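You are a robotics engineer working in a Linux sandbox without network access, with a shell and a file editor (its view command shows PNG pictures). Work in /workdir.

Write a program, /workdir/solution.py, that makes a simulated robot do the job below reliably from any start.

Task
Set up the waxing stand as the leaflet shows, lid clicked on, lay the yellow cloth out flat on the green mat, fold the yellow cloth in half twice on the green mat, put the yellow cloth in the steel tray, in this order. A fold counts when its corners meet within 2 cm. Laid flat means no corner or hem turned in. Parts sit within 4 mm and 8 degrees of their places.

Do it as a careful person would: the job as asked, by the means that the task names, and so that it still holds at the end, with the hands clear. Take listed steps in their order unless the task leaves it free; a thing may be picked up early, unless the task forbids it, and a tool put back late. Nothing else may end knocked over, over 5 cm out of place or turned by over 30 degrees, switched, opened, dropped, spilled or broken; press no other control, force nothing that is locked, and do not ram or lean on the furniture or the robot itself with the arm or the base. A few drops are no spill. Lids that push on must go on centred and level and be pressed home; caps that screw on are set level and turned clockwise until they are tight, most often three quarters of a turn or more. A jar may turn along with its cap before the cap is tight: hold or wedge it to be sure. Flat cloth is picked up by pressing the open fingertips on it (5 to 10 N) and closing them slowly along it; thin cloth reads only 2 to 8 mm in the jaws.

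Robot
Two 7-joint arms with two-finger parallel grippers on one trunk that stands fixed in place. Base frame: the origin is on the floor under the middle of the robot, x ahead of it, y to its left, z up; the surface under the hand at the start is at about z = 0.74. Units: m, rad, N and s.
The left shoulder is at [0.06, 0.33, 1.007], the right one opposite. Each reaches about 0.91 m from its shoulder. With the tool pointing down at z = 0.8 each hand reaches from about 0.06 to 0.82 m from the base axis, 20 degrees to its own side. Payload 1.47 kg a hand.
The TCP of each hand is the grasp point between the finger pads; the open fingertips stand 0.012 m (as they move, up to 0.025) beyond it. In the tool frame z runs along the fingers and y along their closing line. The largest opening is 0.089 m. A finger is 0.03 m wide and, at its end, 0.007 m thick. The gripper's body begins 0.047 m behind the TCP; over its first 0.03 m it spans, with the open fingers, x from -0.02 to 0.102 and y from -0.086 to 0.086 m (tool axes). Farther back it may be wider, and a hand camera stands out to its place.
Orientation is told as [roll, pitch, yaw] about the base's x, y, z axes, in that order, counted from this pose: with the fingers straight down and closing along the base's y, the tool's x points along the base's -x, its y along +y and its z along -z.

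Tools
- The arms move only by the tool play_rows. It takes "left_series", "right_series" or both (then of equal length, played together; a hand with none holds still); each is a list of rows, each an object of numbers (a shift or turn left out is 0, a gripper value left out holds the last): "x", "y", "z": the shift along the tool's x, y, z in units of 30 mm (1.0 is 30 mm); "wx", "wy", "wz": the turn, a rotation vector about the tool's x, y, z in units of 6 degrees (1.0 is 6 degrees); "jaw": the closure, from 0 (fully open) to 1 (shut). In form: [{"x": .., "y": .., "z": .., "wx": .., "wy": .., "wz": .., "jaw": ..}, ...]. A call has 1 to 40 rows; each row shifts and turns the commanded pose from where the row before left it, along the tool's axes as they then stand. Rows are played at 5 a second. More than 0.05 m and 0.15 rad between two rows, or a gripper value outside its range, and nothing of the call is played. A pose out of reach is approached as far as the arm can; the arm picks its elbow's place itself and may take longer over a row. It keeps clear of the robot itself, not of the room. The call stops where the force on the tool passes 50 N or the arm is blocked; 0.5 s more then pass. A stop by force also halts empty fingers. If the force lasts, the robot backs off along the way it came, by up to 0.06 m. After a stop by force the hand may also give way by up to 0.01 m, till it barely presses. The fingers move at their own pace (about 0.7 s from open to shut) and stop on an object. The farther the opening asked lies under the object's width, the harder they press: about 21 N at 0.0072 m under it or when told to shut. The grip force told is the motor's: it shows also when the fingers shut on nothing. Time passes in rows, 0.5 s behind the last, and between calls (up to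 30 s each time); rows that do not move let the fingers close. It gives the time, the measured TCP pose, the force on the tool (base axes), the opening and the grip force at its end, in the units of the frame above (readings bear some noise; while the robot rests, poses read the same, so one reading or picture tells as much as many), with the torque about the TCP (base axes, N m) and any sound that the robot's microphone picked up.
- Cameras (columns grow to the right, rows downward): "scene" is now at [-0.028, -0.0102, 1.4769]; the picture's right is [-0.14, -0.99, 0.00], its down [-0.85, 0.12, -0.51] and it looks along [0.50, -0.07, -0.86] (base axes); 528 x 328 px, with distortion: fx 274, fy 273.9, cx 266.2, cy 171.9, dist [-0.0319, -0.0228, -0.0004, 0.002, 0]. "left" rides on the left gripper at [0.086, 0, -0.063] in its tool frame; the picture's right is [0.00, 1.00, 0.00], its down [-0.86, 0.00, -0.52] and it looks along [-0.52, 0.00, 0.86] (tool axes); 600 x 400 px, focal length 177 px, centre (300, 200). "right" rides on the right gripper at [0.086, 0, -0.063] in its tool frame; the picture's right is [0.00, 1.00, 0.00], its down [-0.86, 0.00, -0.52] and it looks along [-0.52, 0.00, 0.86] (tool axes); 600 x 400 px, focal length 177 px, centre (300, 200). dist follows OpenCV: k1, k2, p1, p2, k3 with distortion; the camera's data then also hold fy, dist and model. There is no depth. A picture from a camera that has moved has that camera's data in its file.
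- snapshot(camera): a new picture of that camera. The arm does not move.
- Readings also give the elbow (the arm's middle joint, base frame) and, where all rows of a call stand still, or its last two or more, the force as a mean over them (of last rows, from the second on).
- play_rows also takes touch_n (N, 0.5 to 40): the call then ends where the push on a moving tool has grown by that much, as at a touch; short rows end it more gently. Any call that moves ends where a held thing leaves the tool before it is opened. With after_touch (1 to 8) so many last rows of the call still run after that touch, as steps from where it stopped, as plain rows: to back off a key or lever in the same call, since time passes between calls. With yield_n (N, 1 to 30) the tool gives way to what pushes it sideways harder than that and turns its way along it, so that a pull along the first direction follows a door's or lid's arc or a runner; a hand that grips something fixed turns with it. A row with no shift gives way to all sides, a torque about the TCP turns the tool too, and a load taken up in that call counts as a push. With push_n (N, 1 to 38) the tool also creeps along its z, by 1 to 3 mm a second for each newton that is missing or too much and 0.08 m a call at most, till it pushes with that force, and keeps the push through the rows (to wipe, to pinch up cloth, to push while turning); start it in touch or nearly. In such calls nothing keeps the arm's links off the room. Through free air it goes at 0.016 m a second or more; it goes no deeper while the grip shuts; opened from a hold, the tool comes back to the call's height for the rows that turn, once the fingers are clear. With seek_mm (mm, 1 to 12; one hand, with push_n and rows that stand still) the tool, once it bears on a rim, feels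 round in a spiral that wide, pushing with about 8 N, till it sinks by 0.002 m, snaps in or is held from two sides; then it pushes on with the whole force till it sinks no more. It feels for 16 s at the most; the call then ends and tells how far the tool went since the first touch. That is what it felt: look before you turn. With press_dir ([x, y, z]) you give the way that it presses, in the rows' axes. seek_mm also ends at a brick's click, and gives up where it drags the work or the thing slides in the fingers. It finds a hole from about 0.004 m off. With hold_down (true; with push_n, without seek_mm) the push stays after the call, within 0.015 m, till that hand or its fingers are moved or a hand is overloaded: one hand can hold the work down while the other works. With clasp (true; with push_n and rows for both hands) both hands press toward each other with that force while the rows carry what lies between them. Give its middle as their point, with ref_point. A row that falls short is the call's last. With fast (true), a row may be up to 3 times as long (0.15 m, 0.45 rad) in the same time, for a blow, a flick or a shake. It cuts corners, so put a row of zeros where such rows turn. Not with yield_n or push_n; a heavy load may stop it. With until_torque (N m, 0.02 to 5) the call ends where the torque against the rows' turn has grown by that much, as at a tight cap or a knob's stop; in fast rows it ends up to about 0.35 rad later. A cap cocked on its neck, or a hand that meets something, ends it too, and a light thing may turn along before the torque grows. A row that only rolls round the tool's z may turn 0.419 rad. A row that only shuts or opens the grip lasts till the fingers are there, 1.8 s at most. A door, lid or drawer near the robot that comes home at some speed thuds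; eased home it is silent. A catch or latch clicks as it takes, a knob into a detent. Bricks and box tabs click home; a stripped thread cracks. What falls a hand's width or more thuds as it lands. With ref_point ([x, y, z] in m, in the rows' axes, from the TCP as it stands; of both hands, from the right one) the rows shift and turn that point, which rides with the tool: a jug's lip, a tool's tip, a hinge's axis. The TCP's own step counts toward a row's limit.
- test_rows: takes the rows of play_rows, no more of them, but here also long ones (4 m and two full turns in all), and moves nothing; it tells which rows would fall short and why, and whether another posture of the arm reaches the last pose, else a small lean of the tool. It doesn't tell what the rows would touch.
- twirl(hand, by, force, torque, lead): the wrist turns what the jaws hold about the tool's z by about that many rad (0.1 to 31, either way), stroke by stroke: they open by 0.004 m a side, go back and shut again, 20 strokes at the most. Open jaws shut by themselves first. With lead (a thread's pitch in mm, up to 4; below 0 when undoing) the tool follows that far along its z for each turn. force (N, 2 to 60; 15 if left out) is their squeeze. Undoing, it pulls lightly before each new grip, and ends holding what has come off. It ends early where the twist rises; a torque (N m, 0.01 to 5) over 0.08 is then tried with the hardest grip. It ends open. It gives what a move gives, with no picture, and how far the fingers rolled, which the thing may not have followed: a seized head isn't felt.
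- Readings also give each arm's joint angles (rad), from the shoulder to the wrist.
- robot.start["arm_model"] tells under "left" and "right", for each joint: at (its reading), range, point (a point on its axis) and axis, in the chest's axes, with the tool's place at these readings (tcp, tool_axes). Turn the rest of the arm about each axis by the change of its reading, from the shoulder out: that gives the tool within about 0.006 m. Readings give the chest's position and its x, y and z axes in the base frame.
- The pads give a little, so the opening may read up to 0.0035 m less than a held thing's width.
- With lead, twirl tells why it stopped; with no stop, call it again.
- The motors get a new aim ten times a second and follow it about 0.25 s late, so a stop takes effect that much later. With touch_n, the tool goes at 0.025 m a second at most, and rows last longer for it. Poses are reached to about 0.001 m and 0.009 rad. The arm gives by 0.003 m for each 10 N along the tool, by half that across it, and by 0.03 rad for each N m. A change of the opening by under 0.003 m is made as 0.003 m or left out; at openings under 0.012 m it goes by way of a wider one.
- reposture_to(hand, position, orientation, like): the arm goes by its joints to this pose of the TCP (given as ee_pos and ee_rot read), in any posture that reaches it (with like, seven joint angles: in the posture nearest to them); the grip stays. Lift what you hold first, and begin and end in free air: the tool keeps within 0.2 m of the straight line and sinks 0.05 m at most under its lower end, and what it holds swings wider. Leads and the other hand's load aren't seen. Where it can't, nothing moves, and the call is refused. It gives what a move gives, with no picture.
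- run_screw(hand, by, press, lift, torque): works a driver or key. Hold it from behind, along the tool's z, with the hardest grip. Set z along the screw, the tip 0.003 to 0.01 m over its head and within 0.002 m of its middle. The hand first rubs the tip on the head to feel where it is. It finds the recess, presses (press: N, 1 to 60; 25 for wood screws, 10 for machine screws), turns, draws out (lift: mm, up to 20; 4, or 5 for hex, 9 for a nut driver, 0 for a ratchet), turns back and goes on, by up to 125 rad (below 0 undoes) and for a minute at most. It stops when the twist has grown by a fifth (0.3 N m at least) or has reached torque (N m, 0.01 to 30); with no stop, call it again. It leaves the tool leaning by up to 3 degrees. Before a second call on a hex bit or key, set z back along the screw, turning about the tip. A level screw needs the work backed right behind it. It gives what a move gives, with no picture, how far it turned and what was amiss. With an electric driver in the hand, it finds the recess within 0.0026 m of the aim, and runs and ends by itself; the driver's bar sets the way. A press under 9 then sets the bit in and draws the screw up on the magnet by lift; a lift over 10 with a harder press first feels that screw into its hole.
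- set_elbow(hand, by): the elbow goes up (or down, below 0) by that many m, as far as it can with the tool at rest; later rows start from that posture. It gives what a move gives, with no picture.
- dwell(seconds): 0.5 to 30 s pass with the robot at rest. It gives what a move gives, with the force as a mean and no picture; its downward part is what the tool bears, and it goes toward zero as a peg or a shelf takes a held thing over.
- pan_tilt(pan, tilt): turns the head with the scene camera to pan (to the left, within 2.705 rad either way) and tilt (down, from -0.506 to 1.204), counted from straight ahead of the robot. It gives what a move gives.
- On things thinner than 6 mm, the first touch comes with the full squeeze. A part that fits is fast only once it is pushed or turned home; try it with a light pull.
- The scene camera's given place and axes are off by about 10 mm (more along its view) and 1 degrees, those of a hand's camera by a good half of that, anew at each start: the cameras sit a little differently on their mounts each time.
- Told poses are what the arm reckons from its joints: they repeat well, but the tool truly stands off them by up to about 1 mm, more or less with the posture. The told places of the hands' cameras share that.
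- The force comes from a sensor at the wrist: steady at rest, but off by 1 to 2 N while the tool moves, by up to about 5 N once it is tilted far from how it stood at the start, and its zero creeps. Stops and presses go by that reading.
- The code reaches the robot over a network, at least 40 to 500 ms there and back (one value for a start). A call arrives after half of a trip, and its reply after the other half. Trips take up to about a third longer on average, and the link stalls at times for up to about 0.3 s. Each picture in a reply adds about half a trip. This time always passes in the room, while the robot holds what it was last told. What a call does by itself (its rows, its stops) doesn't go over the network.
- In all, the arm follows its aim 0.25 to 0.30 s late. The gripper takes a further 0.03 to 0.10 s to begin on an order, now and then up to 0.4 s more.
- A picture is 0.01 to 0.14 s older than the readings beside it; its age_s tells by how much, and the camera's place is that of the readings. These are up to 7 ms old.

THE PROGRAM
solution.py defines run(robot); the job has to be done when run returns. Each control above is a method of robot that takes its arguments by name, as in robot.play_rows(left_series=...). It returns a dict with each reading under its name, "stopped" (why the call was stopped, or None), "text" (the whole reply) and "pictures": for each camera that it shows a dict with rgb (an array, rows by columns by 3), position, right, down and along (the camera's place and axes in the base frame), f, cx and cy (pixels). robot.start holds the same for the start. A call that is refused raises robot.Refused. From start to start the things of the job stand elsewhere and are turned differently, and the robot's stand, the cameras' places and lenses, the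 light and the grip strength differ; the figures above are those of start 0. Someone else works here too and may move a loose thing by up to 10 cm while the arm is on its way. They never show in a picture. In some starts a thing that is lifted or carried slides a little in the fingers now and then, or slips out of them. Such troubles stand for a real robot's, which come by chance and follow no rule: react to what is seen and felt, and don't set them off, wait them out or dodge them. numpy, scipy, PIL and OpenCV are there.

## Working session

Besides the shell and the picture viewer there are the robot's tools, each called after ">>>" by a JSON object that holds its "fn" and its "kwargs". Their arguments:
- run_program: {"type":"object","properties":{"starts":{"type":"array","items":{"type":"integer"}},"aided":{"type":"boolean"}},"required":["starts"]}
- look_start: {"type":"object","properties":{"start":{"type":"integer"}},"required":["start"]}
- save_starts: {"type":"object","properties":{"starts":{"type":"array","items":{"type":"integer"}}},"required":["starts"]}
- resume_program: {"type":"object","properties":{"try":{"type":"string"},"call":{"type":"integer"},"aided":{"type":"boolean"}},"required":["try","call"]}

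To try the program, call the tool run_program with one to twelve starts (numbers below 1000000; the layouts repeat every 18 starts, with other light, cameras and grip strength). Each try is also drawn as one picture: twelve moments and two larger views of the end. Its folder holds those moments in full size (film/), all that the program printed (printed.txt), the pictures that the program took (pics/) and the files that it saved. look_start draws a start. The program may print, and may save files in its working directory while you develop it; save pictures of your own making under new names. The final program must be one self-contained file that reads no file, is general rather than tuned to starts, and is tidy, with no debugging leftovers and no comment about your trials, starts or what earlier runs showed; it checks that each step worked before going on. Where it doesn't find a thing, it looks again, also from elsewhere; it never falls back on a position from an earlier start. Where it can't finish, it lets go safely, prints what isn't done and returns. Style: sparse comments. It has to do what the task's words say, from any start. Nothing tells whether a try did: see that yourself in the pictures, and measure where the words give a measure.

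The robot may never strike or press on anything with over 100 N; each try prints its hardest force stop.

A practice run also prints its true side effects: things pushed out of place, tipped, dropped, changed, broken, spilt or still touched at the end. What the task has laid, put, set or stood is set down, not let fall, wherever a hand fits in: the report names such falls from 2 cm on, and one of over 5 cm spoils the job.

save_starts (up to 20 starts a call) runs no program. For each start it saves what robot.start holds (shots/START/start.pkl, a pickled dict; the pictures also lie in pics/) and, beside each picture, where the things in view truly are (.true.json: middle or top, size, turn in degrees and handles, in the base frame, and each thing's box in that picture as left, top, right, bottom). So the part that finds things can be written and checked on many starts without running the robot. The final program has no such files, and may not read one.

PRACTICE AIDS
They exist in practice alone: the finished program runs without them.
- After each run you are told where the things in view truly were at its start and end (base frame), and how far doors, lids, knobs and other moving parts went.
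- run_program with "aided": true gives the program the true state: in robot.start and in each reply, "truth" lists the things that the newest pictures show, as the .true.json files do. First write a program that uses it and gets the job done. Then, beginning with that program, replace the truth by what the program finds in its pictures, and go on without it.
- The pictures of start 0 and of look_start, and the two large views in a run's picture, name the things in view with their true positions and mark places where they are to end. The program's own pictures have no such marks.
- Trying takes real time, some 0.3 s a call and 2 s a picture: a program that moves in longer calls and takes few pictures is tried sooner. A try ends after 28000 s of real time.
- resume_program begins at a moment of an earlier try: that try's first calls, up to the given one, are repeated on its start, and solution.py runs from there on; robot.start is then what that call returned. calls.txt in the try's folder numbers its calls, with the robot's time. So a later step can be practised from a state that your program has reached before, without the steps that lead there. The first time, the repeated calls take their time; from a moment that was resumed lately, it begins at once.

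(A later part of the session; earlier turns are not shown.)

```bash
cd /workdir && cat dev/cloth.py
```

```text
CLOTH = 0.314
LYING = MAT_TOP + 0.002
SHUT = fingertip(0)
FLAP = 0.032
YAWS = {h: side * np.pi / 2 for h, side in SIDE.items()}
CORNERS = np.array([[1, -1], [1, 1], [-1, 1], [-1, -1]])


def across(v):
    return np.array([-v[1], v[0]])


def swung(pose, lean):
    """The pose leaned further about the shut fingertips."""
    leaned = Pose(pose.p, pose.yaw, pose.lean + lean)
    return leaned.shifted(SHUT * (pose.R[:, 2] - leaned.R[:, 2]))


def hands_apart(poses, width=0.003):
    return clearance(poses['left'], width, hand_points(poses['right'], width))


class Silhouette:
    """The largest yellow patch around a point, as seen from above."""

    def __init__(self, views, centre, half, z=LYING, cell=0.001, least=0.35):
        plan = self.plan = Plan(centre - half, centre + half, cell)
        total = weights = 0
        for view in views:
            laid = plan.of(view, view.tone('yellow'), z)
            weight = np.isfinite(laid) / np.linalg.norm(level(plan.xy, z) - view.position, axis=-1) ** 8
            total, weights = total + weight * np.nan_to_num(laid), weights + weight
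        image = cv2.GaussianBlur((total / np.maximum(weights, 1e-9)).astype(np.float32), (0, 0), 1)
        labels, count = ndimage.label(ndimage.binary_opening(image > least, iterations=2))
        self.mask = ndimage.binary_fill_holes(labels == 1 + np.argmax(np.bincount(labels.ravel(), minlength=2)[1:]))
        self.share = self.mask.sum() * (cell / CLOTH) ** 2
        if self:
            self.mask |= ndimage.binary_dilation(self.mask, iterations=4, mask=image > least)
            edge = max(cv2.findContours(self.mask.astype(np.uint8), cv2.RETR_EXTERNAL, cv2.CHAIN_APPROX_NONE)[0], key=len)
            self.points, self.edge = plan.xy[self.mask], plan.xy[edge[:, 0, 1], edge[:, 0, 0]]
            self.centre = self.points.mean(0)
            self.whole = not (ndimage.binary_dilation(self.mask, iterations=2) & (weights == 0)).any()

    def __bool__(self):
        return bool(self.share > 0.03)

    def thickest(self):
        depth = ndimage.distance_transform_edt(self.mask)
        return self.plan.xy[np.unravel_index(depth.argmax(), depth.shape)]

    def tip(self, way, within=0.05):
        """The point that lies farthest that way, and the direction from it into the cloth."""
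        reach = self.edge @ unit(way)
        tip = self.edge[reach > reach.max() - 0.0015]
        tip = tip[np.linalg.norm(tip - tip[len(tip) // 2], axis=1) < 0.02].mean(0)
        return tip, unit(self.points[np.linalg.norm(self.points - tip, axis=1) < within].mean(0) - tip)

    def crossing(self, point, way, within=0.02):
        """Where the outline is met from the point, going that way."""
        beside = self.edge[np.abs((self.edge - point) @ across(way)) < within]
        reach = (beside - point) @ way
        return point + way * np.median(reach[reach > reach.max() - 0.03])

    def line(self, a, b, begin, end):
        """A straight fit to the outline beside that part of the way from a to b, as a point and a direction."""
        way = unit(b - a)
        along, off = (self.edge - a) @ way, (self.edge - a) @ across(way)
        use = (along > begin) & (along < end) & (np.abs(off) < 0.035)
        if use.sum() < 10:
            return a, way
        slope, offset = np.polyfit(along[use], off[use], 1)
        return a + offset * across(way), unit(way + slope * across(way))

    def corner(self, way, end=0.055):
        """Where the hems beside the tip would meet, and their directions from there, the clockwise one first."""
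        tip, inward = self.tip(way)
        (p, u), (q, v) = (self.line(tip, tip + turned(inward, turn), 0.012, end) for turn in (-np.pi / 4, np.pi / 4))
        meet = p + u * ((q - p) @ across(v)) / min(u @ across(v), -0.3)
        return meet if np.linalg.norm(meet - tip) < 0.02 else tip, np.array([u, v])

    def covers(self, points):
        index = np.rint((points - self.plan.xy[0, 0]) / self.plan.cell).astype(int)
        return self.mask[tuple(np.clip(index, 0, np.array(self.mask.shape) - 1).T)]

    def straight(self, corner, along, inward):
        """How far from the corner the outline keeps to that direction."""
        reach = np.arange(0.008, 0.15, 0.004)
        hem = corner + reach[:, None] * along
        return reach[np.argmin(np.r_[self.covers(hem + 0.004 * inward) & ~self.covers(hem - 0.004 * inward), False][:len(reach)] & (reach < reach[-1]))]

    def corners(self, yaw=0.0, begin=0.02, end=0.08):
        """The four tips, anticlockwise from the far right, and where the hems beside them would meet."""
        tips = np.array([self.tip(turned(way, yaw))[0] for way in CORNERS])
        meets = []
        for i, tip in enumerate(tips):
            (p, u), (q, v) = (self.line(tip, tips[(i + k) % 4], begin, end) for k in (1, -1))
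            meet = p + u * ((q - p) @ across(v)) / np.copysign(max(abs(u @ across(v)), 0.3), u @ across(v))
            meets.append(meet if np.linalg.norm(meet - tip) < 0.04 else tip)
        return tips, np.array(meets)


class Pinch:
    """The pads land on two points; the second stays where it is, unless they are to meet half way."""

    def __init__(self, outer, inner, yaw=None, centred=False, lean=0.0, step=0.0):
        self.way, self.width = unit(inner - outer), np.linalg.norm(inner - outer)
        self.middle, self.yaw, self.lean, self.step = (outer + inner) / 2, yaw, lean, step
        self.shift = 0 if centred else self.width / 2

    @staticmethod
    def around(point, way, width, yaw=None):
        return Pinch(point - width / 2 * way, point + width / 2 * way, yaw, centred=True)

    @staticmethod
    def inside(point, inward, begin, end, yaw=None, centred=False, lean=0.0, step=0.0):
        return Pinch(point + begin * inward, point + end * inward, yaw, centred, lean, step)


class Cloth:
    """Handles the cloth with both hands."""

    def __init__(self, site):
        self.site, self.body = site, site.body
        self.tray, self.whereabouts, self.slack = None, None, 0.0
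        self.zero, self.landed, self.pinched = {}, {}, {}
        self.end = 1 if site.mat[0] < 0.51 else -1
        self.centre = site.mat[:2] + [np.interp(site.mat[0], (0.42, 0.58), (0.015, -0.015)), -0.008]

    def spot(self, ahead, aside, z):
        return at(self.centre + [ahead, aside], z)

    def aside(self, hand):
        side = SIDE[hand]
        self.site.travel(hand, Pose([0.36, self.centre[1] + side * 0.44, 1.05], side * 1.6), floor=0.92)

    def look_at(self, hand, point, yaw):
        view = self.site.look_from(hand, at(point, MAT_TOP + 0.24), yaw, jaw=1, behind=0.05)
        return Silhouette([view], np.asarray(point[:2]), 0.2)

    def survey(self):
        """Both hands look at their halves of the mat."""
        mat = self.site.mat
        for hand in HANDS:
            self.site.unwind(hand)
        self.bring({h: Pose(at(mat[:2] + [0.05 - 0.1 * mat[0], side * 0.16], 0.945), side * np.pi / 2, (0, -side * 0.18))
                    for h, side in SIDE.items()}, jaw=1)
        seen = Silhouette([self.site.look(h) for h in HANDS], mat[:2], 0.25)
        if seen:
            self.whereabouts = seen.centre
            tips, meets = seen.corners()
            log('survey', round(seen.share, 3), seen.whole, 'blunt', (np.linalg.norm(tips - meets, axis=1) * 1000).round(), 'sides', (np.linalg.norm(tips - np.roll(tips, -1, 0), axis=1) * 1000).round()); cloth_truth(); show(seen, *tips, *meets)
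        return seen

    def bring(self, poses, jaw=None, floor=0.81):
        """Takes empty hands to their poses; together if the way is clear."""
        site, body = self.site, self.body
        if len(poses) == 2:
            routes = {h: [drawn_in(h, p.raised(max(p.p[2], floor))) for p in (body.aim[h], goal)] + [goal] for h, goal in poses.items()}
            tracks, cloud = body.steps(routes, 0.05), site.cloud()
            if all(hands_apart(dict(zip(tracks, pair)), 0.06) > 0.015 and
                   all(site.room(p, 0.06, cloud) > 0.008 and stretch(h, p) > 0.135 for h, p in zip(tracks, pair))
                   for pair in zip(*tracks.values())) and body.follow(routes, jaw=jaw, rest=2):
                return [site.tuck(h) for h in poses]
        for hand in sorted(poses, key=lambda h: -site.room(poses[h], OPENING, site.other_hand(h))):
            if not site.travel(hand, poses[hand], floor, jaw.get(hand) if isinstance(jaw, dict) else jaw):
                site.travel(hand, poses[hand], floor + 0.05)

    @staticmethod
    def touching(hand, point, yaw, width, z, least=0.0):
        """The pose that has the fingertips' lowest edge at the point, leaning across the jaws if the reach needs it."""
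        way = heading(yaw) * np.sign(np.cos(yaw - azimuth(hand, point)))
        if stretch(hand, Pose(at(point, z + SHUT), yaw)) < 0.17:
            way = -way
        for lean in np.arange(least, 0.7, 0.02):
            pose = Pose(at(point, z), yaw, lean * way)
            low = fingertip(width) * pose.R[:, 2] - 0.015 * at(way * np.cos(lean) * min(0.7, 8 * lean), np.sin(lean))
            pose = pose.shifted(-low)
            if 0.17 < stretch(hand, pose) and stretch(hand, pose.shifted(0.04 * UP)) < ARM_SPAN:
                break
        return pose

    def pinch_pose(self, hand, pinch, z, cloud):
        options = []
        for turn in (-np.pi / 2, np.pi / 2):
            yaw = own_yaw(hand, pinch.middle, bearing(pinch.way) + turn)
            pose = self.touching(hand, pinch.middle, yaw, pinch.width, z, pinch.lean)
            pose = swung(pose, pinch.step / (pinch.width + 0.007) * pinch.way)
            wish = self.body.aim[hand].yaw if pinch.yaw is None else pinch.yaw
            cost = strain(hand, pose) + abs(yaw - wish) * (0.2 if pinch.yaw is None else 2)
            options.append((cost + 500 * max(0, 0.01 - self.site.room(pose, pinch.width, cloud)), turn, pose))
        return min(options)[2]

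    def press(self, poses, jaws, push):
        """Sets the fingertips down on the cloth."""
        body = self.body
        self.bring({h: p.shifted(0.04 * UP) for h, p in poses.items()}, {h: jaws[h] for h in poses})
        if any(np.linalg.norm(body.aim[h].p[:2] - p.p[:2]) > 0.02 for h, p in poses.items()):
            raise Mishap('the hand does not get to the cloth')
        self.zero.update({h: body.load(h) for h in poses}); log('  zero', [body.load(h) for h in poses])
        body.follow({h: [p] for h, p in poses.items()}, step=0.02, rest=1)
        self.bear(jaws, push)

    def bear(self, jaws, push):
        for _ in range(3):
            self.slide({h: self.body.aim[h] for h in jaws}, {h: [jaw] * 5 for h, jaw in jaws.items()}, push)
            if all(self.body.force(h)[2] > push / 2 for h in jaws):
                break

    def slide(self, goals, jaws, push):
        """Moves the hands along the table and their jaws through the given closures, pressing all the while."""
        body, series = self.body, {}
        for hand, goal in goals.items():
            rows = body.rows_through([body.aim[hand].toward(goal, t) for t in np.linspace(0, 1, len(jaws[hand]) + 1)])
            series[hand + '_series'] = [dict(row, jaw=float(j)) for row, j in zip(rows + [{}] * 2, np.pad(jaws[hand], (0, 2), 'edge'))]
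        way = {'press_dir': [float(v) for v in -body.aim[hand].R[2]]} if len(goals) == 1 else {}
        body.call('play_rows', **series, push_n=push, **way)
        body.aim.update({h: body.pose(h) for h in goals})

    def drag(self, shifts, jaws, push):
        self.slide({h: self.body.aim[h].shifted(at(shift, 0)) for h, shift in shifts.items()}, jaws, push)

    def imbalance(self, hand):
        """Where the load lies between the pads, from -1 to 1 along the tool's y."""
        pose, (force, torque) = self.body.aim[hand], self.body.load(hand) - self.zero[hand]
        tips = at(SHUT * pose.R[:2, 2], MAT_TOP - pose.p[2])
        lever = (torque - np.cross(tips, force)) @ np.cross(pose.R[:, 1], UP) / max(force[2], 1)
        return float(np.clip(lever / (self.body.width(hand) / 2 + 0.0035), -1, 1))

    def level_pads(self, jaws, push):
        """Rocks the hands till both pads bear: one that only hovers doesn't take the cloth along."""
        aim = self.body.aim
        for gain in (0.022, 0.018, 0.016, 0.014) + (0.012,) * 5:
            off = {h: self.imbalance(h) for h in jaws}
            log('  imbalance', np.array(list(off.values())).round(2), [self.body.force(h)[2] for h in jaws])
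            if max(map(abs, off.values())) < 0.25:
                break
            self.slide({h: swung(aim[h], gain * o * abs(o) ** 0.5 * aim[h].R[:2, 1]) for h, o in off.items()},
                       {h: [j] * 2 for h, j in jaws.items()}, push)

    def rise(self, hands, by=0.04, **options):
        self.body.follow({h: [drawn_in(h, self.body.aim[h].shifted(by * UP))] for h in hands}, step=0.02, **options)

    def land(self, pinches, push, top=LYING):
        """Sets the open pads down; tells whether there is room for both hands."""
        poses, cloud = {}, self.site.cloud()
        for hand, pinch in pinches.items():
            other = [self.site.other_hand(hand)] * (len(pinches) == 1) + [hand_points(p, pinch.width) for p in poses.values()]
            poses[hand] = self.pinch_pose(hand, pinch, top + 0.004, np.concatenate([cloud] + other))
        if len(poses) == 2 and hands_apart(poses, pinch.width) < 0.008:
            log('too close')
            return False
        self.press(poses, {h: jaw_for(p.width) for h, p in pinches.items()}, push)
        return True

    def pinch(self, pinches, push=9, top=LYING, **options):
        """Pinches up the cloth and lifts it a little; tells whether each of the hands has it."""
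        return self.land(pinches, push, top) and self.gather(pinches, push, **options)

    def close(self, pinches, push):
        jaws = {h: jaw_for(p.width) for h, p in pinches.items()}
        if not any(p.step for p in pinches.values()):
            self.level_pads(jaws, push)
        self.landed.update({h: self.body.aim[h] for h in pinches})
        self.drag({h: p.shift * p.way for h, p in pinches.items()}, {h: np.linspace(j, 1, 9)[1:] for h, j in jaws.items()}, push)
        for hand in [h for h in pinches if self.body.width(h) > 0.012]:
            self.site.tuck(hand)
            self.drag({hand: np.zeros(2)}, {hand: np.linspace(jaw_for(self.body.width(hand)), 1, 7)[1:]}, push)
        self.pinched.update({h: self.body.aim[h] for h in pinches})
        log('pinched', [(self.body.aim[h].p, self.body.aim[h].lean.round(2), self.body.width(h)) for h in pinches])
        for _ in range(2):
            self.rise(pinches, 0.012, jaw=1, rest=2)
            if all(self.body.width(h) < 0.004 for h in pinches):
                break
        log('lifted', [self.body.width(h) for h in pinches]); cloth_truth()

    def close_again(self, pinches, push):
        """Lets the pinched ridge stand and gathers more cloth into it."""
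        body, jaws = self.body, {h: jaw_for(p.width) for h, p in pinches.items()}
< truncated lines 281-518 >
...(point - p, 0)) for p in (point, there)]
            poses[hand], shifts[hand] = max(leaned, key=lambda p: np.linalg.norm(p.lean)), there - point
        log('tug', end, 'bent', round(1000 * bent), [(s * 1000).round() for s in shifts.values()])
        self.press(poses, {h: 1 for h in HANDS}, push)
        apart = {h: side * np.clip(bent / 2, 0.002, 0.012) * left for h, side in SIDE.items()}
        self.drag(apart, jaws, push)
        rows = int(np.linalg.norm(shifts['left']) / 0.008) + 2
        self.drag({h: shifts[h] - apart[h] for h in HANDS}, {h: [1] * rows for h in HANDS}, push)
        log('  tugged', [self.body.force(h) for h in HANDS])
        self.rise(HANDS)
        return True

    def unpinch(self, width, push=7):
        """Opens the pads along the cloth, so that they draw the ridges flat."""
        self.bear({h: 1 for h in HANDS}, push)
        for jaws in (np.linspace(jaw_for(0.012), jaw_for(0.02), 5), np.linspace(jaw_for(0.02), jaw_for(width), 8)):
            self.drag({h: np.zeros(2) for h in HANDS}, {h: jaws for h in HANDS}, push)
            self.level_pads({h: jaws[-1] for h in HANDS}, push)
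        self.rise(HANDS)

    @staticmethod
    def shortfall(seen, first):
        """By how much the cloth is too short from three points on the hem after that corner."""
        a, b = seen.corners()[1][[first, first + 1]]
        outward = -across(unit(b - a))
        return [CLOTH - (seen.crossing(p, outward, 0.01) - seen.crossing(p, -outward, 0.01)) @ outward
                for p in np.linspace(a + 0.06 * (b - a), b + 0.06 * (a - b), 3)]

    def hem_lengths(self, hand, way, outward):
        """How long the hem is from the pinch on, that way and the other way."""
        view, point, lengths = self.site.look(hand), self.fingertips(hand), []
        for sign in (1, -1):
            seen = Silhouette([view], point + sign * 0.115 * way - 0.02 * outward, 0.08, least=0.2)
            lengths.append(sign * way @ (seen.crossing(point - 0.02 * outward, sign * way) - point) if seen else np.nan)
        log('  lengths', hand, (np.array(lengths) * 1000).round()); cloth_truth()
        return lengths

    def parted_evenly(self, way, width, near=None):
        """Whether the pinches have the cloth by its middle; if not, they are undone."""
        if self.holding(*HANDS):
            outward = unit(self.fingertips('left') - self.fingertips('right'))
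            lengths = {h: self.hem_lengths(h, way, side * outward) for h, side in SIDE.items()}
            if not any(abs(a - b) > (0.0135 if h == near else 0.019) + self.slack or a + b < CLOTH - width - 0.016 - self.slack
                       for h, (a, b) in lengths.items()):
                return True
        self.body.follow({h: [self.pinched[h].shifted(0.003 * UP)] for h in HANDS}, step=0.01)
        self.unpinch(width + 0.025)
        return False

    def fold(self, way, end, low=0.005, apart=0.0):
        """Lifts the cloth by the line between the hands and lays both halves down together, going that way."""
        body, top = self.body, CLOTH / 2 + 0.011
        shift = end - np.mean([self.fingertips(h) for h in HANDS], 0)
        outward = apart / 2 * unit(self.fingertips('left') - self.fingertips('right'))
        path = [(0.21, top), (0.18, top - 0.038), (0.135, top - 0.05), (0, low)]
        for xy, z in [((0, 0), top)] + [(shift - back * way, z) for back, z in path]:
            self.carry({h: [self.leaning(h, p.shifted(at(xy + SIDE[h] * outward, z)))] for h, p in self.pinched.items()},
                       step=0.02, rest=2 * (z == top))
            if z == top and np.any(xy): refresh('right'); cloth_truth('hang')
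        refresh('right'); cloth_truth('down')
        body.grip(HANDS, [jaw_for(0.02)])
        if not body.follow({h: [self.leaning(h, body.aim[h].shifted(at(0.04 * way, z))) for z in (0, 0.05)] for h in HANDS}, step=0.012):
            self.rise(HANDS)

    @staticmethod
    def leaning(hand, pose):
        way = pose.R[:2, 0] * np.sign(pose.R[:2, 0] @ heading(azimuth(hand, pose.p)))
        for lean in np.arange(0, 0.6, 0.02):
            if stretch(hand, swung(pose, lean * way)) < ARM_SPAN:
                break
        return swung(pose, lean * way)

    def fold_once(self, seen, width=0.038):
        """Takes the side hems by their middles; what the cloth lacks in length is mostly in the hem that was held."""
        meets, middles = seen.corners()[1], {}
        for hand, (far, near) in (('left', meets[[1, 2]]), ('right', meets[[0, 3]])):
            lacking = CLOTH + 0.008 - np.linalg.norm(far - near)
            middles[hand] = (far + near) / 2 - (0.3 * self.end * lacking + 0.001) * unit(far - near)
        left = unit(middles['left'] - middles['right'])
        ahead = -across(left)
        pinches = {h: Pinch.around(seen.crossing(middles[h], side * left) - side * 0.012 * left, ahead, width, side * np.pi / 2)
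                   for h, side in SIDE.items()}
        self.pinch(pinches, firm=0.001)
        if not self.parted_evenly(ahead, width):
            return False
        self.fold(ahead, self.centre + [np.interp(self.centre[0], (0.42, 0.55), (0.12, 0.02)), 0])
        return True

    @staticmethod
    def on_edge(hand, point, inward, lean, width, z=LYING):
        """The pose that has the fingertips' outer edge over the point; with a lean, that edge is the lowest."""
        middle = at(point + 0.015 * np.cos(lean) * inward, z + 0.015 * abs(np.sin(lean)))
        pose = Pose(middle, own_yaw(hand, point, bearing(inward)), lean * inward)
        return pose.shifted(-fingertip(width) * pose.R[:, 2])

    def fold_again(self, seen, width=0.035, back=0.011):
        """Pads take only the layer they bear on: they push the upper hem back and then rock onto the lower one."""
        body, jaws = self.body, {h: jaw_for(width) for h in HANDS}
        meets = seen.corners(begin=0.015, end=0.07)[1]
        hem, fold = (meets[2] + meets[3]) / 2, (meets[0] + meets[1]) / 2
        left = unit(meets[1] + meets[2] - meets[0] - meets[3])
        ahead = -across(left)
        hem, fold = seen.crossing(hem, -ahead), seen.crossing(fold, ahead)
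        near, far = HANDS if fold[1] < 0 and fold[0] > 0.6 or fold[1] < -0.15 else HANDS[::-1]
        poses = {near: self.on_edge(near, hem - 0.005 * ahead, ahead, -0.05, width, LYING + 0.004)}
        for lean in np.arange(0.1, -0.5, -0.02):
            poses[far] = self.on_edge(far, fold + np.interp(lean, (-0.1, 0.1), (0.015, -0.004)) * ahead, -ahead, lean, width, LYING + 0.005)
            if stretch(far, poses[far].shifted(0.04 * UP)) < ARM_SPAN:
                break
        log('fold 2', hem, fold, near, lean, hands_apart(poses, width))
        self.bring({near: self.on_edge(near, hem, ahead, 0.4, width, LYING + 0.04)}, jaws)
        rocked = body.load(near); log('  rocked zero', rocked)
        for hand in (near, far):
            self.press({hand: poses[hand]}, {hand: jaws[hand]}, 6)
            self.level_pads({hand: jaws[hand]}, 6)
            for by, leans in ((back, (-0.05, -0.05)), (0, (-0.05, 0.15)), (0, (0.15, 0.4))) * (hand == near):
                a, b = (self.on_edge(near, hem + k * by * ahead, ahead, lean, width) for k, lean in enumerate(leans))
                here = body.aim[near]
                self.slide({near: Pose(here.p + b.p - a.p, here.yaw, here.lean + b.lean - a.lean)}, {near: [jaws[near]] * 5}, 6)
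        refresh(near); stage('rocked'); log('  leans', [body.aim[h].lean for h in (near, far)])
        self.zero[near] = rocked
        self.bear(jaws, 6)
        pinches = {h: Pinch.around(p, left, width) for h, p in ((near, hem), (far, fold))}
        self.close(pinches, 7)
        if not self.parted_evenly(left, width, near):
            return False
        self.fold(-left, (hem + fold) / 2 - 0.07 * left, 0.013, 0.004)
        return True

    def find_tray(self):
        site, near = self.site, self.tray[:2]
        for height, within in ((1.06, 0.13), (1.14, 0.25)):
            view = site.look_from('right', at(near, height), jaw=1, behind=0.06)
            for self.tray in TRAY.search([view], near - within, near + within):
                log('tray', self.tray, TRAY.last, [(t['centre'], t['yaw']) for t in true('steel tray')])
                return
        raise Trouble('the steel tray is not to be seen')

    def stow(self, seen, deep):
        """Takes the folded cloth across the middle of its last fold and draws it over the rim into the tray."""
        body, meets = self.body, seen.corners(begin=0.015, end=0.07)[1]
        fold, hem = (meets[0] + meets[3]) / 2, (meets[1] + meets[2]) / 2
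        inward = unit(hem - fold)
        pinch = Pinch.inside(seen.crossing(fold, -inward), inward, -0.012, deep, -np.pi, step=0.004)
        log('stow', fold, hem)
        if not self.pinch({'right': pinch}, push=7, top=LYING + 0.004, firm=0):
            return False
        turn = wrap(self.tray[2] - bearing(inward), np.pi / 2)
        way, yaw, self.whereabouts = -turned(inward, turn), body.aim['right'].yaw + turn, self.tray[:2]
        for back, z in ((0.2, 0.05), (0.14, 0.055), (0.02, 0.045), (0, 0.012)):
            point = at(self.tray[:2] + (CLOTH / 4 - 0.018 - back) * way, MAT_TOP + SHUT + z)
            self.carry({'right': [self.held('right', point, yaw)]}, step=0.015)
        body.grip(['right'], [jaw_for(0.02)])
        body.go('right', drawn_in('right', body.aim['right'].shifted(at(0.005 * way, 0.06))), step=0.012)
        return True

    def put_down(self):
        """Lays whatever the hands still hold onto the mat."""
        body = self.body
        hands = [h for h in HANDS if self.holding(h) and body.width(h) < 0.015]
        if all(body.aim[h].p[2] < 0.82 for h in hands):
            return self.let_go(*HANDS)
        for hand in HANDS:
            if hand not in hands:
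                self.aside(hand)
        if hands:
            middle = np.mean([body.aim[h].p for h in hands], 0)
            body.follow({h: [self.held(h, 0.96 * (body.aim[h].p - middle) + self.spot(0.05, 0, z), body.aim[h].yaw) for z in (max(middle[2], 0.9), 0.8)]
                         for h in hands}, step=0.03)
            self.let_go(*hands)

    @staticmethod
    def outline(seen, **options):
        """The sides' lengths, from the far one anticlockwise, and how blunt each tip is."""
        tips, meets = seen.corners(**options)
        return np.linalg.norm(meets - np.roll(meets, -1, 0), axis=1), np.linalg.norm(tips - meets, axis=1)

    def on_mat(self, seen):
        return np.abs(turned(seen.edge - self.site.mat[:2], -self.site.mat[2])).max() < MAT_SIDE / 2 + 0.01

    def is_flat(self, seen):
        if seen.share < 0.955 - 3 * self.slack:
            return False
        short, blunt = [self.shortfall(seen, first) for first in (0, 1)], self.outline(seen)[1]
        log('flat?', round(seen.share, 3), (blunt * 1000).round(), (np.array(short) * 1000).round(), self.on_mat(seen))
        return blunt.max() < 0.0105 + self.slack / 2 and np.max(short) < 0.013 + self.slack and self.on_mat(seen)

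    def is_folded(self, seen, times):
        """Layers that miss each other make the outline larger, by half of what they miss by."""
        if not seen:
            return False
        over = self.outline(seen, begin=0.015, end=0.07)[0] - [CLOTH / times, CLOTH / 2] * 2
        log('STAGE over', (over * 1000).round(), round(seen.share, 3))
        return -0.015 < over.min() and over.max() < 0.014 + self.slack and seen.share < (0.532, 0.275)[times - 1] + 2 * self.slack

    def attempt(self, step, *args):
        if self.body.state['clock'] > LIMIT[0]: raise Trouble('time')
        try:
            if step(*args):
                return True
            log('STAGE missed', step.__name__)
        except Mishap as e:
            log('STAGE slipped', step.__name__, e)
        self.put_down()
        return False

    def next_hem(self, seen, held):
        """The pinches and the end for laying the cloth down anew; best is the hem that wasn't held last."""
        if not seen:
            return None
        if seen.share > 0.6:
            first = -held if held else self.end
            choices = [(first, True), (-first, True), (first, False), (-first, False)]
        else:
            choices = [(-1, False)] * (held is None and 0.42 < seen.share < 0.56)
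        for end, strict in choices:
            pinches = self.hem_pinches(seen, end, strict)
            if pinches:
                return pinches, end
        return None

    def lay_out(self, seen):
        """Opens the cloth up and lays it down by one hem and the other till it lies flat."""
        held, passes, openings = None, 0, 0
        ready = bool(seen) and seen.share > 0.9 and not self.is_flat(seen)
        for _ in range(18):
            if ready:
                self.attempt(self.tug, seen, self.end)
                seen = self.survey(); stage('tug')
            if seen and self.is_flat(seen):
                return seen
            self.slack += 0.0003 * ready
            hem = self.next_hem(seen, held) if passes < 6 else None
            if hem:
                laid, held, passes = self.attempt(self.lay_anew, *hem), hem[1], passes + 1
            else:
                laid = self.attempt(self.open_up, bool(seen) and openings % 2 == 0)
                held, passes, openings = self.end, 0, openings + 1
            seen = self.survey(); stage('anew' if hem else 'rough')
            ready = laid and held != self.end and seen.share > 0.82
        raise Trouble('the cloth could not be laid out flat')

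    def fold_twice(self, seen):
        """Gives the outline that is left, and whether it is that of the cloth folded twice."""
        for times, step in ((1, self.fold_once), (2, self.fold_again)):
            done = self.attempt(step, seen)
            seen = self.survey(); stage('fold%d' % times)
            if not (done and self.is_folded(seen, times)):
                return seen, False
        return seen, True

    def put_away(self, seen):
        """Gives the outline that is left, and whether it is that of the folded cloth in the tray."""
        self.aside('left')
        for deep in (0.031, 0.035, 0.039):
            self.find_tray()
            self.attempt(self.stow, seen, deep)
            seen = self.view_heap(LYING + 0.002); stage('tray')
            log('STAGE rim', round(1000 * max(self.over_rim(p)[0] for p in seen.edge[::10])))
            if max(self.over_rim(p)[0] for p in seen.edge[::10]) < 0:
                return seen, self.is_folded(seen, 2)
            if not self.is_folded(seen, 2):
                break
        return seen, False

    def finish(self):
        seen = None
        for _ in range(5):
            seen, done = self.fold_twice(self.lay_out(seen))
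            if done:
                seen, done = self.put_away(seen)
            if done:
                return
            self.slack += 0.001
        raise Trouble('the corners of the folded cloth do not meet')
```

```bash
cd /workdir && sed -n 278,522p dev/cloth.py
```

```text
    def close_again(self, pinches, push):
        """Lets the pinched ridge stand and gathers more cloth into it."""
        body, jaws = self.body, {h: jaw_for(p.width) for h, p in pinches.items()}
        goals = {h: self.landed[h].shifted(0.004 * UP) for h in pinches}
        body.follow({h: [body.aim[h]] * 2 + [p.raised(body.aim[h].p[2]), p] for h, p in goals.items()}, jaw=jaws, step=0.01)
        self.bear(jaws, push)
        self.close(pinches, push)

    def fingertips(self, hand):
        pose = self.pinched[hand]
        return (pose.p + SHUT * pose.R[:, 2])[:2]

    def gather(self, pinches, push, firm=0.0014):
        """Closes the pads along the cloth; a hand that has too little of it gathers more at the same place."""
        self.close(pinches, push)
        for wider in (0.003, 0.006):
            weak = {h: Pinch.around(p.middle, p.way, p.width + wider) for h, p in pinches.items() if self.body.width(h) < firm}
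            if weak:
                self.close_again(weak, push)
            firm = min(firm, 0.0014)
        return self.holding(*pinches)

    def holding(self, *hands):
        return all(self.body.width(h) > 0.001 for h in hands)

    def carry(self, routes, step=0.03, **options):
        body = self.body
        for leg in zip(*routes.values()):
            for _ in range(3):
                arrived = body.follow({h: [p] for h, p in zip(routes, leg)}, step=step, **options)
                if not self.holding(*routes):
                    raise Mishap('the cloth slipped out of the fingers')
                if len(routes) == 2 and self.tension() > 6:
                    raise Mishap('there is too little cloth between the hands')
                for hand in routes:
                    self.site.tuck(hand)
                if arrived:
                    break

    @staticmethod
    def held(hand, point, yaw):
        return reaching(hand, point, yaw, most=1.2)

    def let_go(self, *hands, away=(0, 0)):
        self.body.grip(hands, [jaw_for(0.06)] * 3)
        self.body.follow({h: [drawn_in(h, self.body.aim[h].shifted(at(away, z))) for z in (0.03, 0.09)] for h in hands}, step=0.02)

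    def find(self):
        """Looks for the cloth with the head; gives a point on it."""
        site = self.site
        site.park(*HANDS)
        for pan, tilt in ((-0.35, 0.95), (0, 1.0), (-0.7, 0.9), (0.4, 0.9)):
            self.body.call('pan_tilt', pan=pan, tilt=tilt)
            seen = Silhouette([site.look('scene')], site.mat[:2] + [0, -0.1], 0.55, TABLE + 0.025, 0.004, 0.5)
            if seen.share > 0.06:
                return seen.thickest()
        raise Trouble('the yellow cloth is not to be seen')

    def view_heap(self, z=TABLE + 0.015):
        """Finds the cloth, and the tray too if the cloth lies at it."""
        site, point = self.site, self.find() if self.whereabouts is None else self.whereabouts
        for attempt in range(4):
            view = site.look_from('right', at(point, 1.08 + 0.03 * attempt), jaw=1, behind=0.06)
            if self.tray is None or self.over_rim(point)[0] < 0.03:
                self.tray = next(iter(TRAY.search([view], point - 0.12, point + 0.12)), self.tray)
            seen = Silhouette([view], point, 0.27, z, least=0.45)
            if seen and seen.whole and self.tray is not None:
                break
            point = seen.centre if seen else self.find()
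        if not seen or self.tray is None:
            raise Trouble(f'the {"steel tray" if seen else "yellow cloth"} is not to be seen')
        self.whereabouts = seen.centre
        return seen

    def over_rim(self, point):
        """How far the point lies outside the tray's rim, and the way along the rim there."""
        local = turned(point - self.tray[:2], -self.tray[2])
        return np.abs(local).max() - 0.109, heading(self.tray[2] + np.pi / 2 * (abs(local[0]) > abs(local[1])))

    def take_tip(self, favoured=(0, 0)):
        """Takes the cloth with the right hand by the tip that sticks out most; gives the way from there into it."""
        def merit(tip):
            reach = np.linalg.norm(tip - SHOULDER['right'][:2])
            return np.linalg.norm(tip - middle) + tip @ favoured - 3 * max(0, reach - 0.74, 0.3 - reach)

        for attempt in range(5):
            seen = self.view_heap()
            middle = self.tray[:2] if self.over_rim(seen.centre)[0] < 0 else seen.centre
            tip, inward = max((seen.tip(heading(a), 0.06) for a in np.arange(0, 6.2, np.pi / 12)), key=lambda t: merit(t[0]))
            place = tip + (0.038 + 0.01 * attempt) * inward
            outside, along = self.over_rim(place)
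            if abs(outside) > 0.04:
                place, along = place + 0.005 * inward, turned(inward, np.pi / 4)
            log('heap', self.tray, tip, inward, place, outside, seen.whole); show(seen, tip, place)
            yaw = -1.45 * np.pi - wrap(np.pi / 2 - bearing(inward))
            if self.pinch({'right': Pinch.around(place, along, 0.044, yaw)}, top=TABLE + 0.03, firm=0.0018):
                return inward
            self.let_go('right')
        raise Trouble('the cloth could not be picked up')

    def trail(self, yaw):
        """Lets the cloth hang from the right hand and draws it out over the mat to the right; gives where its tail will be."""
        here, ahead = self.body.aim['right'], np.interp(self.centre[0], (0.4, 0.65), (0.04, -0.1))
        start, end = self.spot(ahead, 0.13, 1.19), self.spot(ahead, -0.35, 0.84)
        over = at((here.p + start) / 2 if here.p[1] > self.centre[1] - 0.2 or here.p[2] > 0.82 else here.p, start[2])
        yaw = np.clip(wrap(yaw + np.pi) - np.pi, azimuth('right', start) - 5.9, azimuth('right', end) - 0.25)
        log('trail', round(here.yaw, 2), round(yaw, 2))
        self.carry({'right': [self.held('right', over, here.yaw), self.held('right', start, yaw)]}, step=0.04)
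        self.body.call('dwell', seconds=4)
        self.carry({'right': [self.held('right', p, yaw) for p in np.linspace(start - 0.06 * UP, end, 4)]}, step=0.04)
        log('trailed'); cloth_truth()
        self.whereabouts = end[:2] + [0, 0.18]
        return end[:2] + [0.02, 0.31]

    def corner_pinch(self, hand, seen, way, end, flap, turn=0.0, least=0.0):
        """A pinch on the side hem by a corner, its ridge along the hem between the hands; None unless the corner lies open."""
        if not seen:
            return None
        corner, hems = seen.corner(way)
        along, inward = hems[::SIDE[hand] * end]
        lengths = seen.straight(corner, along, inward), seen.straight(corner, inward, along)
        clean = abs(along @ inward) < (0.22 if least else 0.35) and lengths[0] > 1.5 * least and lengths[1] > least
        log('tip', corner, along, inward, clean, [round(1000 * v) for v in lengths]); show(seen, corner)
        point = corner + flap * along + 0.013 * inward
        if clean and np.linalg.norm(point - SHOULDER[hand][:2]) < 0.77:
            return Pinch.around(point, along, 0.039, YAWS[hand] + turn)
        return None

    @staticmethod
    def tip_pinch(hand, seen, way, end, turn=0.0):
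        """The like for a corner that doesn't lie open."""
        tip, inward = seen.tip(way)
        return Pinch.around(tip + 0.04 * inward, turned(inward, -SIDE[hand] * end * np.pi / 4), 0.04, YAWS[hand] + turn)

    def pair(self, ahead, z, gap, yaws):
        return {h: [self.held(h, self.spot(ahead, side * gap / 2, z), yaws[h])] for h, side in SIDE.items()}

    def tension(self):
        return (self.body.force('right') - self.body.force('left'))[1] / 2

    def hang(self, ahead, depth, apart, yaws):
        """Lifts the cloth till it hangs taut between the hands; gives their height and distance."""
        body, top = self.body, MAT_TOP + SHUT + depth + 0.015
        between = (body.aim['left'].p - body.aim['right'].p)[:2]
        if np.linalg.norm(between) < 0.245:
            spread = (0.255 * unit(between) - between) / 2
            self.carry({h: [self.held(h, body.aim[h].p + at(side * spread, 0.015), body.aim[h].yaw)] for h, side in SIDE.items()})
        here = {h: body.aim[h] for h in HANDS}
        gap = np.clip(np.linalg.norm(here['left'].p - here['right'].p) - 0.015, 0.25, apart)
        there = self.pair(ahead, top, gap, yaws)
        for turn in (0.5, 1, 0):
            half = {h: self.held(h, (here[h].p + there[h][0].p) / 2 + 0.03 * UP, here[h].toward(there[h][0], turn).yaw) for h in HANDS}
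            room = min(hands_apart(dict(zip(HANDS, pair))) for pair in zip(*body.steps({h: [half[h]] + there[h] for h in HANDS}, 0.05).values()))
            if room > 0.004:
                break
        else:
            raise Mishap('the hands are in the way of each other')
        self.carry({h: [half[h]] + there[h] for h in HANDS}, rest=2)
        slack, trace = self.tension(), []
        while gap < apart - 0.001:
            gap = min(apart, gap + 0.009)
            self.carry(self.pair(ahead, top, gap, yaws), rest=2)
            trace.append(round(self.tension() - slack, 1))
            if self.tension() > slack + 1.2:
                gap -= 0.005
                break
        log('hanging', round(gap, 3), 'room', round(room, 3), round(slack, 1), trace); cloth_truth()
        return top, gap

    def lay(self, begin, end, depth, apart, yaws, roll=0.0):
        begin, end = np.clip([begin, end], 0.23 - self.centre[0], [0.88, 0.9] - self.centre[0])
        top, gap = self.hang(begin, depth, apart, yaws)
        if roll:
            rolled = self.pair(begin + 0.12 * roll, top, gap, yaws)
            self.carry({h: [drawn_in(h, swung(p, [roll, 0]))] for h, (p,) in rolled.items()}, rest=4); cloth_truth('rolled')
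            self.carry(self.pair(begin, top, gap, yaws))
        for share in (0, 0.5, 1):
            self.carry(self.pair(begin + share * (end - begin), top - 0.025 + share * (0.85 - top), gap, yaws))
        log('laid'); cloth_truth()
        return gap

    def open_up(self, regrip):
        """From any state to lying roughly open: one corner trails, the next two hang from the diagonal."""
        end, turn = self.end, self.end * np.pi / 4
        self.aside('left')
        inward = self.take_tip()
        if regrip:
            self.trail(self.body.aim['right'].yaw)
            self.let_go('right', away=(0, -0.04))
            inward = self.take_tip((0, 1))
        face_up = self.body.aim['right'].yaw + np.pi / 2 - bearing(inward)
        for twist, last in ((1.3, False), (0.9, False), (1.6, True)):
            seen = self.look_at('left', self.trail(face_up + twist), np.pi / 2)
            pinch = self.corner_pinch('left', seen, [0, 1], end, 0.047, turn, 0.05)
            if seen and last and not pinch:
                pinch = self.tip_pinch('left', seen, [0, 1], end, turn)
            if pinch and self.pinch({'left': pinch}):
                break
            self.aside('left')
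        else:
            return False
        yaws = {'left': np.pi / 2 + turn, 'right': self.body.aim['right'].yaw}
        self.lay(0.19 * end, -0.11 * end, 0.26, 0.36, yaws, 0.8 * (end < 0))
        self.let_go('right', away=(-0.01 * end, -0.07))
        seen = self.look_at('right', self.spot(0.07 * end, -0.02, 0), turn - np.pi / 2); cloth_truth('kite')
        if not seen:
            return False
        pinch = self.corner_pinch('right', seen, [end, -0.3], end, 0.047, turn, 0.04)
        return self.pinch({'right': pinch or self.tip_pinch('right', seen, [end, -0.3], end, turn)}) and self.lay_down(end)

    def lay_down(self, end):
        """Lays the hanging cloth down toward that end of the mat; the free hem, at the other end, comes out clean."""
        gap = self.lay(-0.21 * end, 0.09 * end, CLOTH - 0.04, CLOTH - 0.03, YAWS)
        self.carry(self.pair(np.clip(0.18 * end, 0.26 - self.centre[0], 0.82 - self.centre[0]), 0.785, gap, YAWS))
        self.let_go(*HANDS, away=(0.01 * end, 0))
        return True

    def hem_pinches(self, seen, end, strict):
        """Pinches by the corners of the hem at that end: both corners must lie open, or, if not strict, one."""
        pinches = {h: self.corner_pinch(h, seen, [end, side], end, FLAP) for h, side in SIDE.items()}
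        if not (all if strict else any)(pinches.values()):
            return None
        pinches = {h: p or self.tip_pinch(h, seen, [end, SIDE[h]], end) for h, p in pinches.items()}
        apart = np.linalg.norm(pinches['left'].middle - pinches['right'].middle)
        return pinches if (0.258 if strict else 0.225) < apart < CLOTH + 0.004 else None

    def lay_anew(self, pinches, end):
        return self.pinch(pinches) and self.lay_down(end)

    def tug(self, seen, end, push=7):
        """Drags the cloth by the corners of its clean hem, under shut fingertips, so that the rest falls flat behind it."""
        meets = seen.corners()[1][[1, 0] if end > 0 else [2, 3]]
        left = unit(meets[0] - meets[1])
        outward, bent = -end * across(left), CLOTH + 0.004 - np.linalg.norm(meets[0] - meets[1])
        ahead = self.site.mat[0] + end * (MAT_SIDE / 2 - 0.021)
        aside = meets.mean(0)[1] + np.clip(self.centre[1] - meets.mean(0)[1], -0.012, 0.012)
        poses, shifts, jaws = {}, {}, {h: [1] * 3 for h in HANDS}
        for (hand, side), corner in zip(SIDE.items(), meets):
            point = seen.crossing(corner - side * 0.02 * left, outward, 0.008) - 0.009 * outward
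            there = np.array([ahead, aside + side * (CLOTH / 2 - 0.018)])
            leaned = [self.touching(hand, p, YAWS[hand], 0, LYING + 0.004).shifted(at(point - p, 0)) for p in (point, there)]
            poses[hand], shifts[hand] = max(leaned, key=lambda p: np.linalg.norm(p.lean)), there - point
        log('tug', end, 'bent', round(1000 * bent), [(s * 1000).round() for s in shifts.values()])
        self.press(poses, {h: 1 for h in HANDS}, push)
        apart = {h: side * np.clip(bent / 2, 0.002, 0.012) * left for h, side in SIDE.items()}
```

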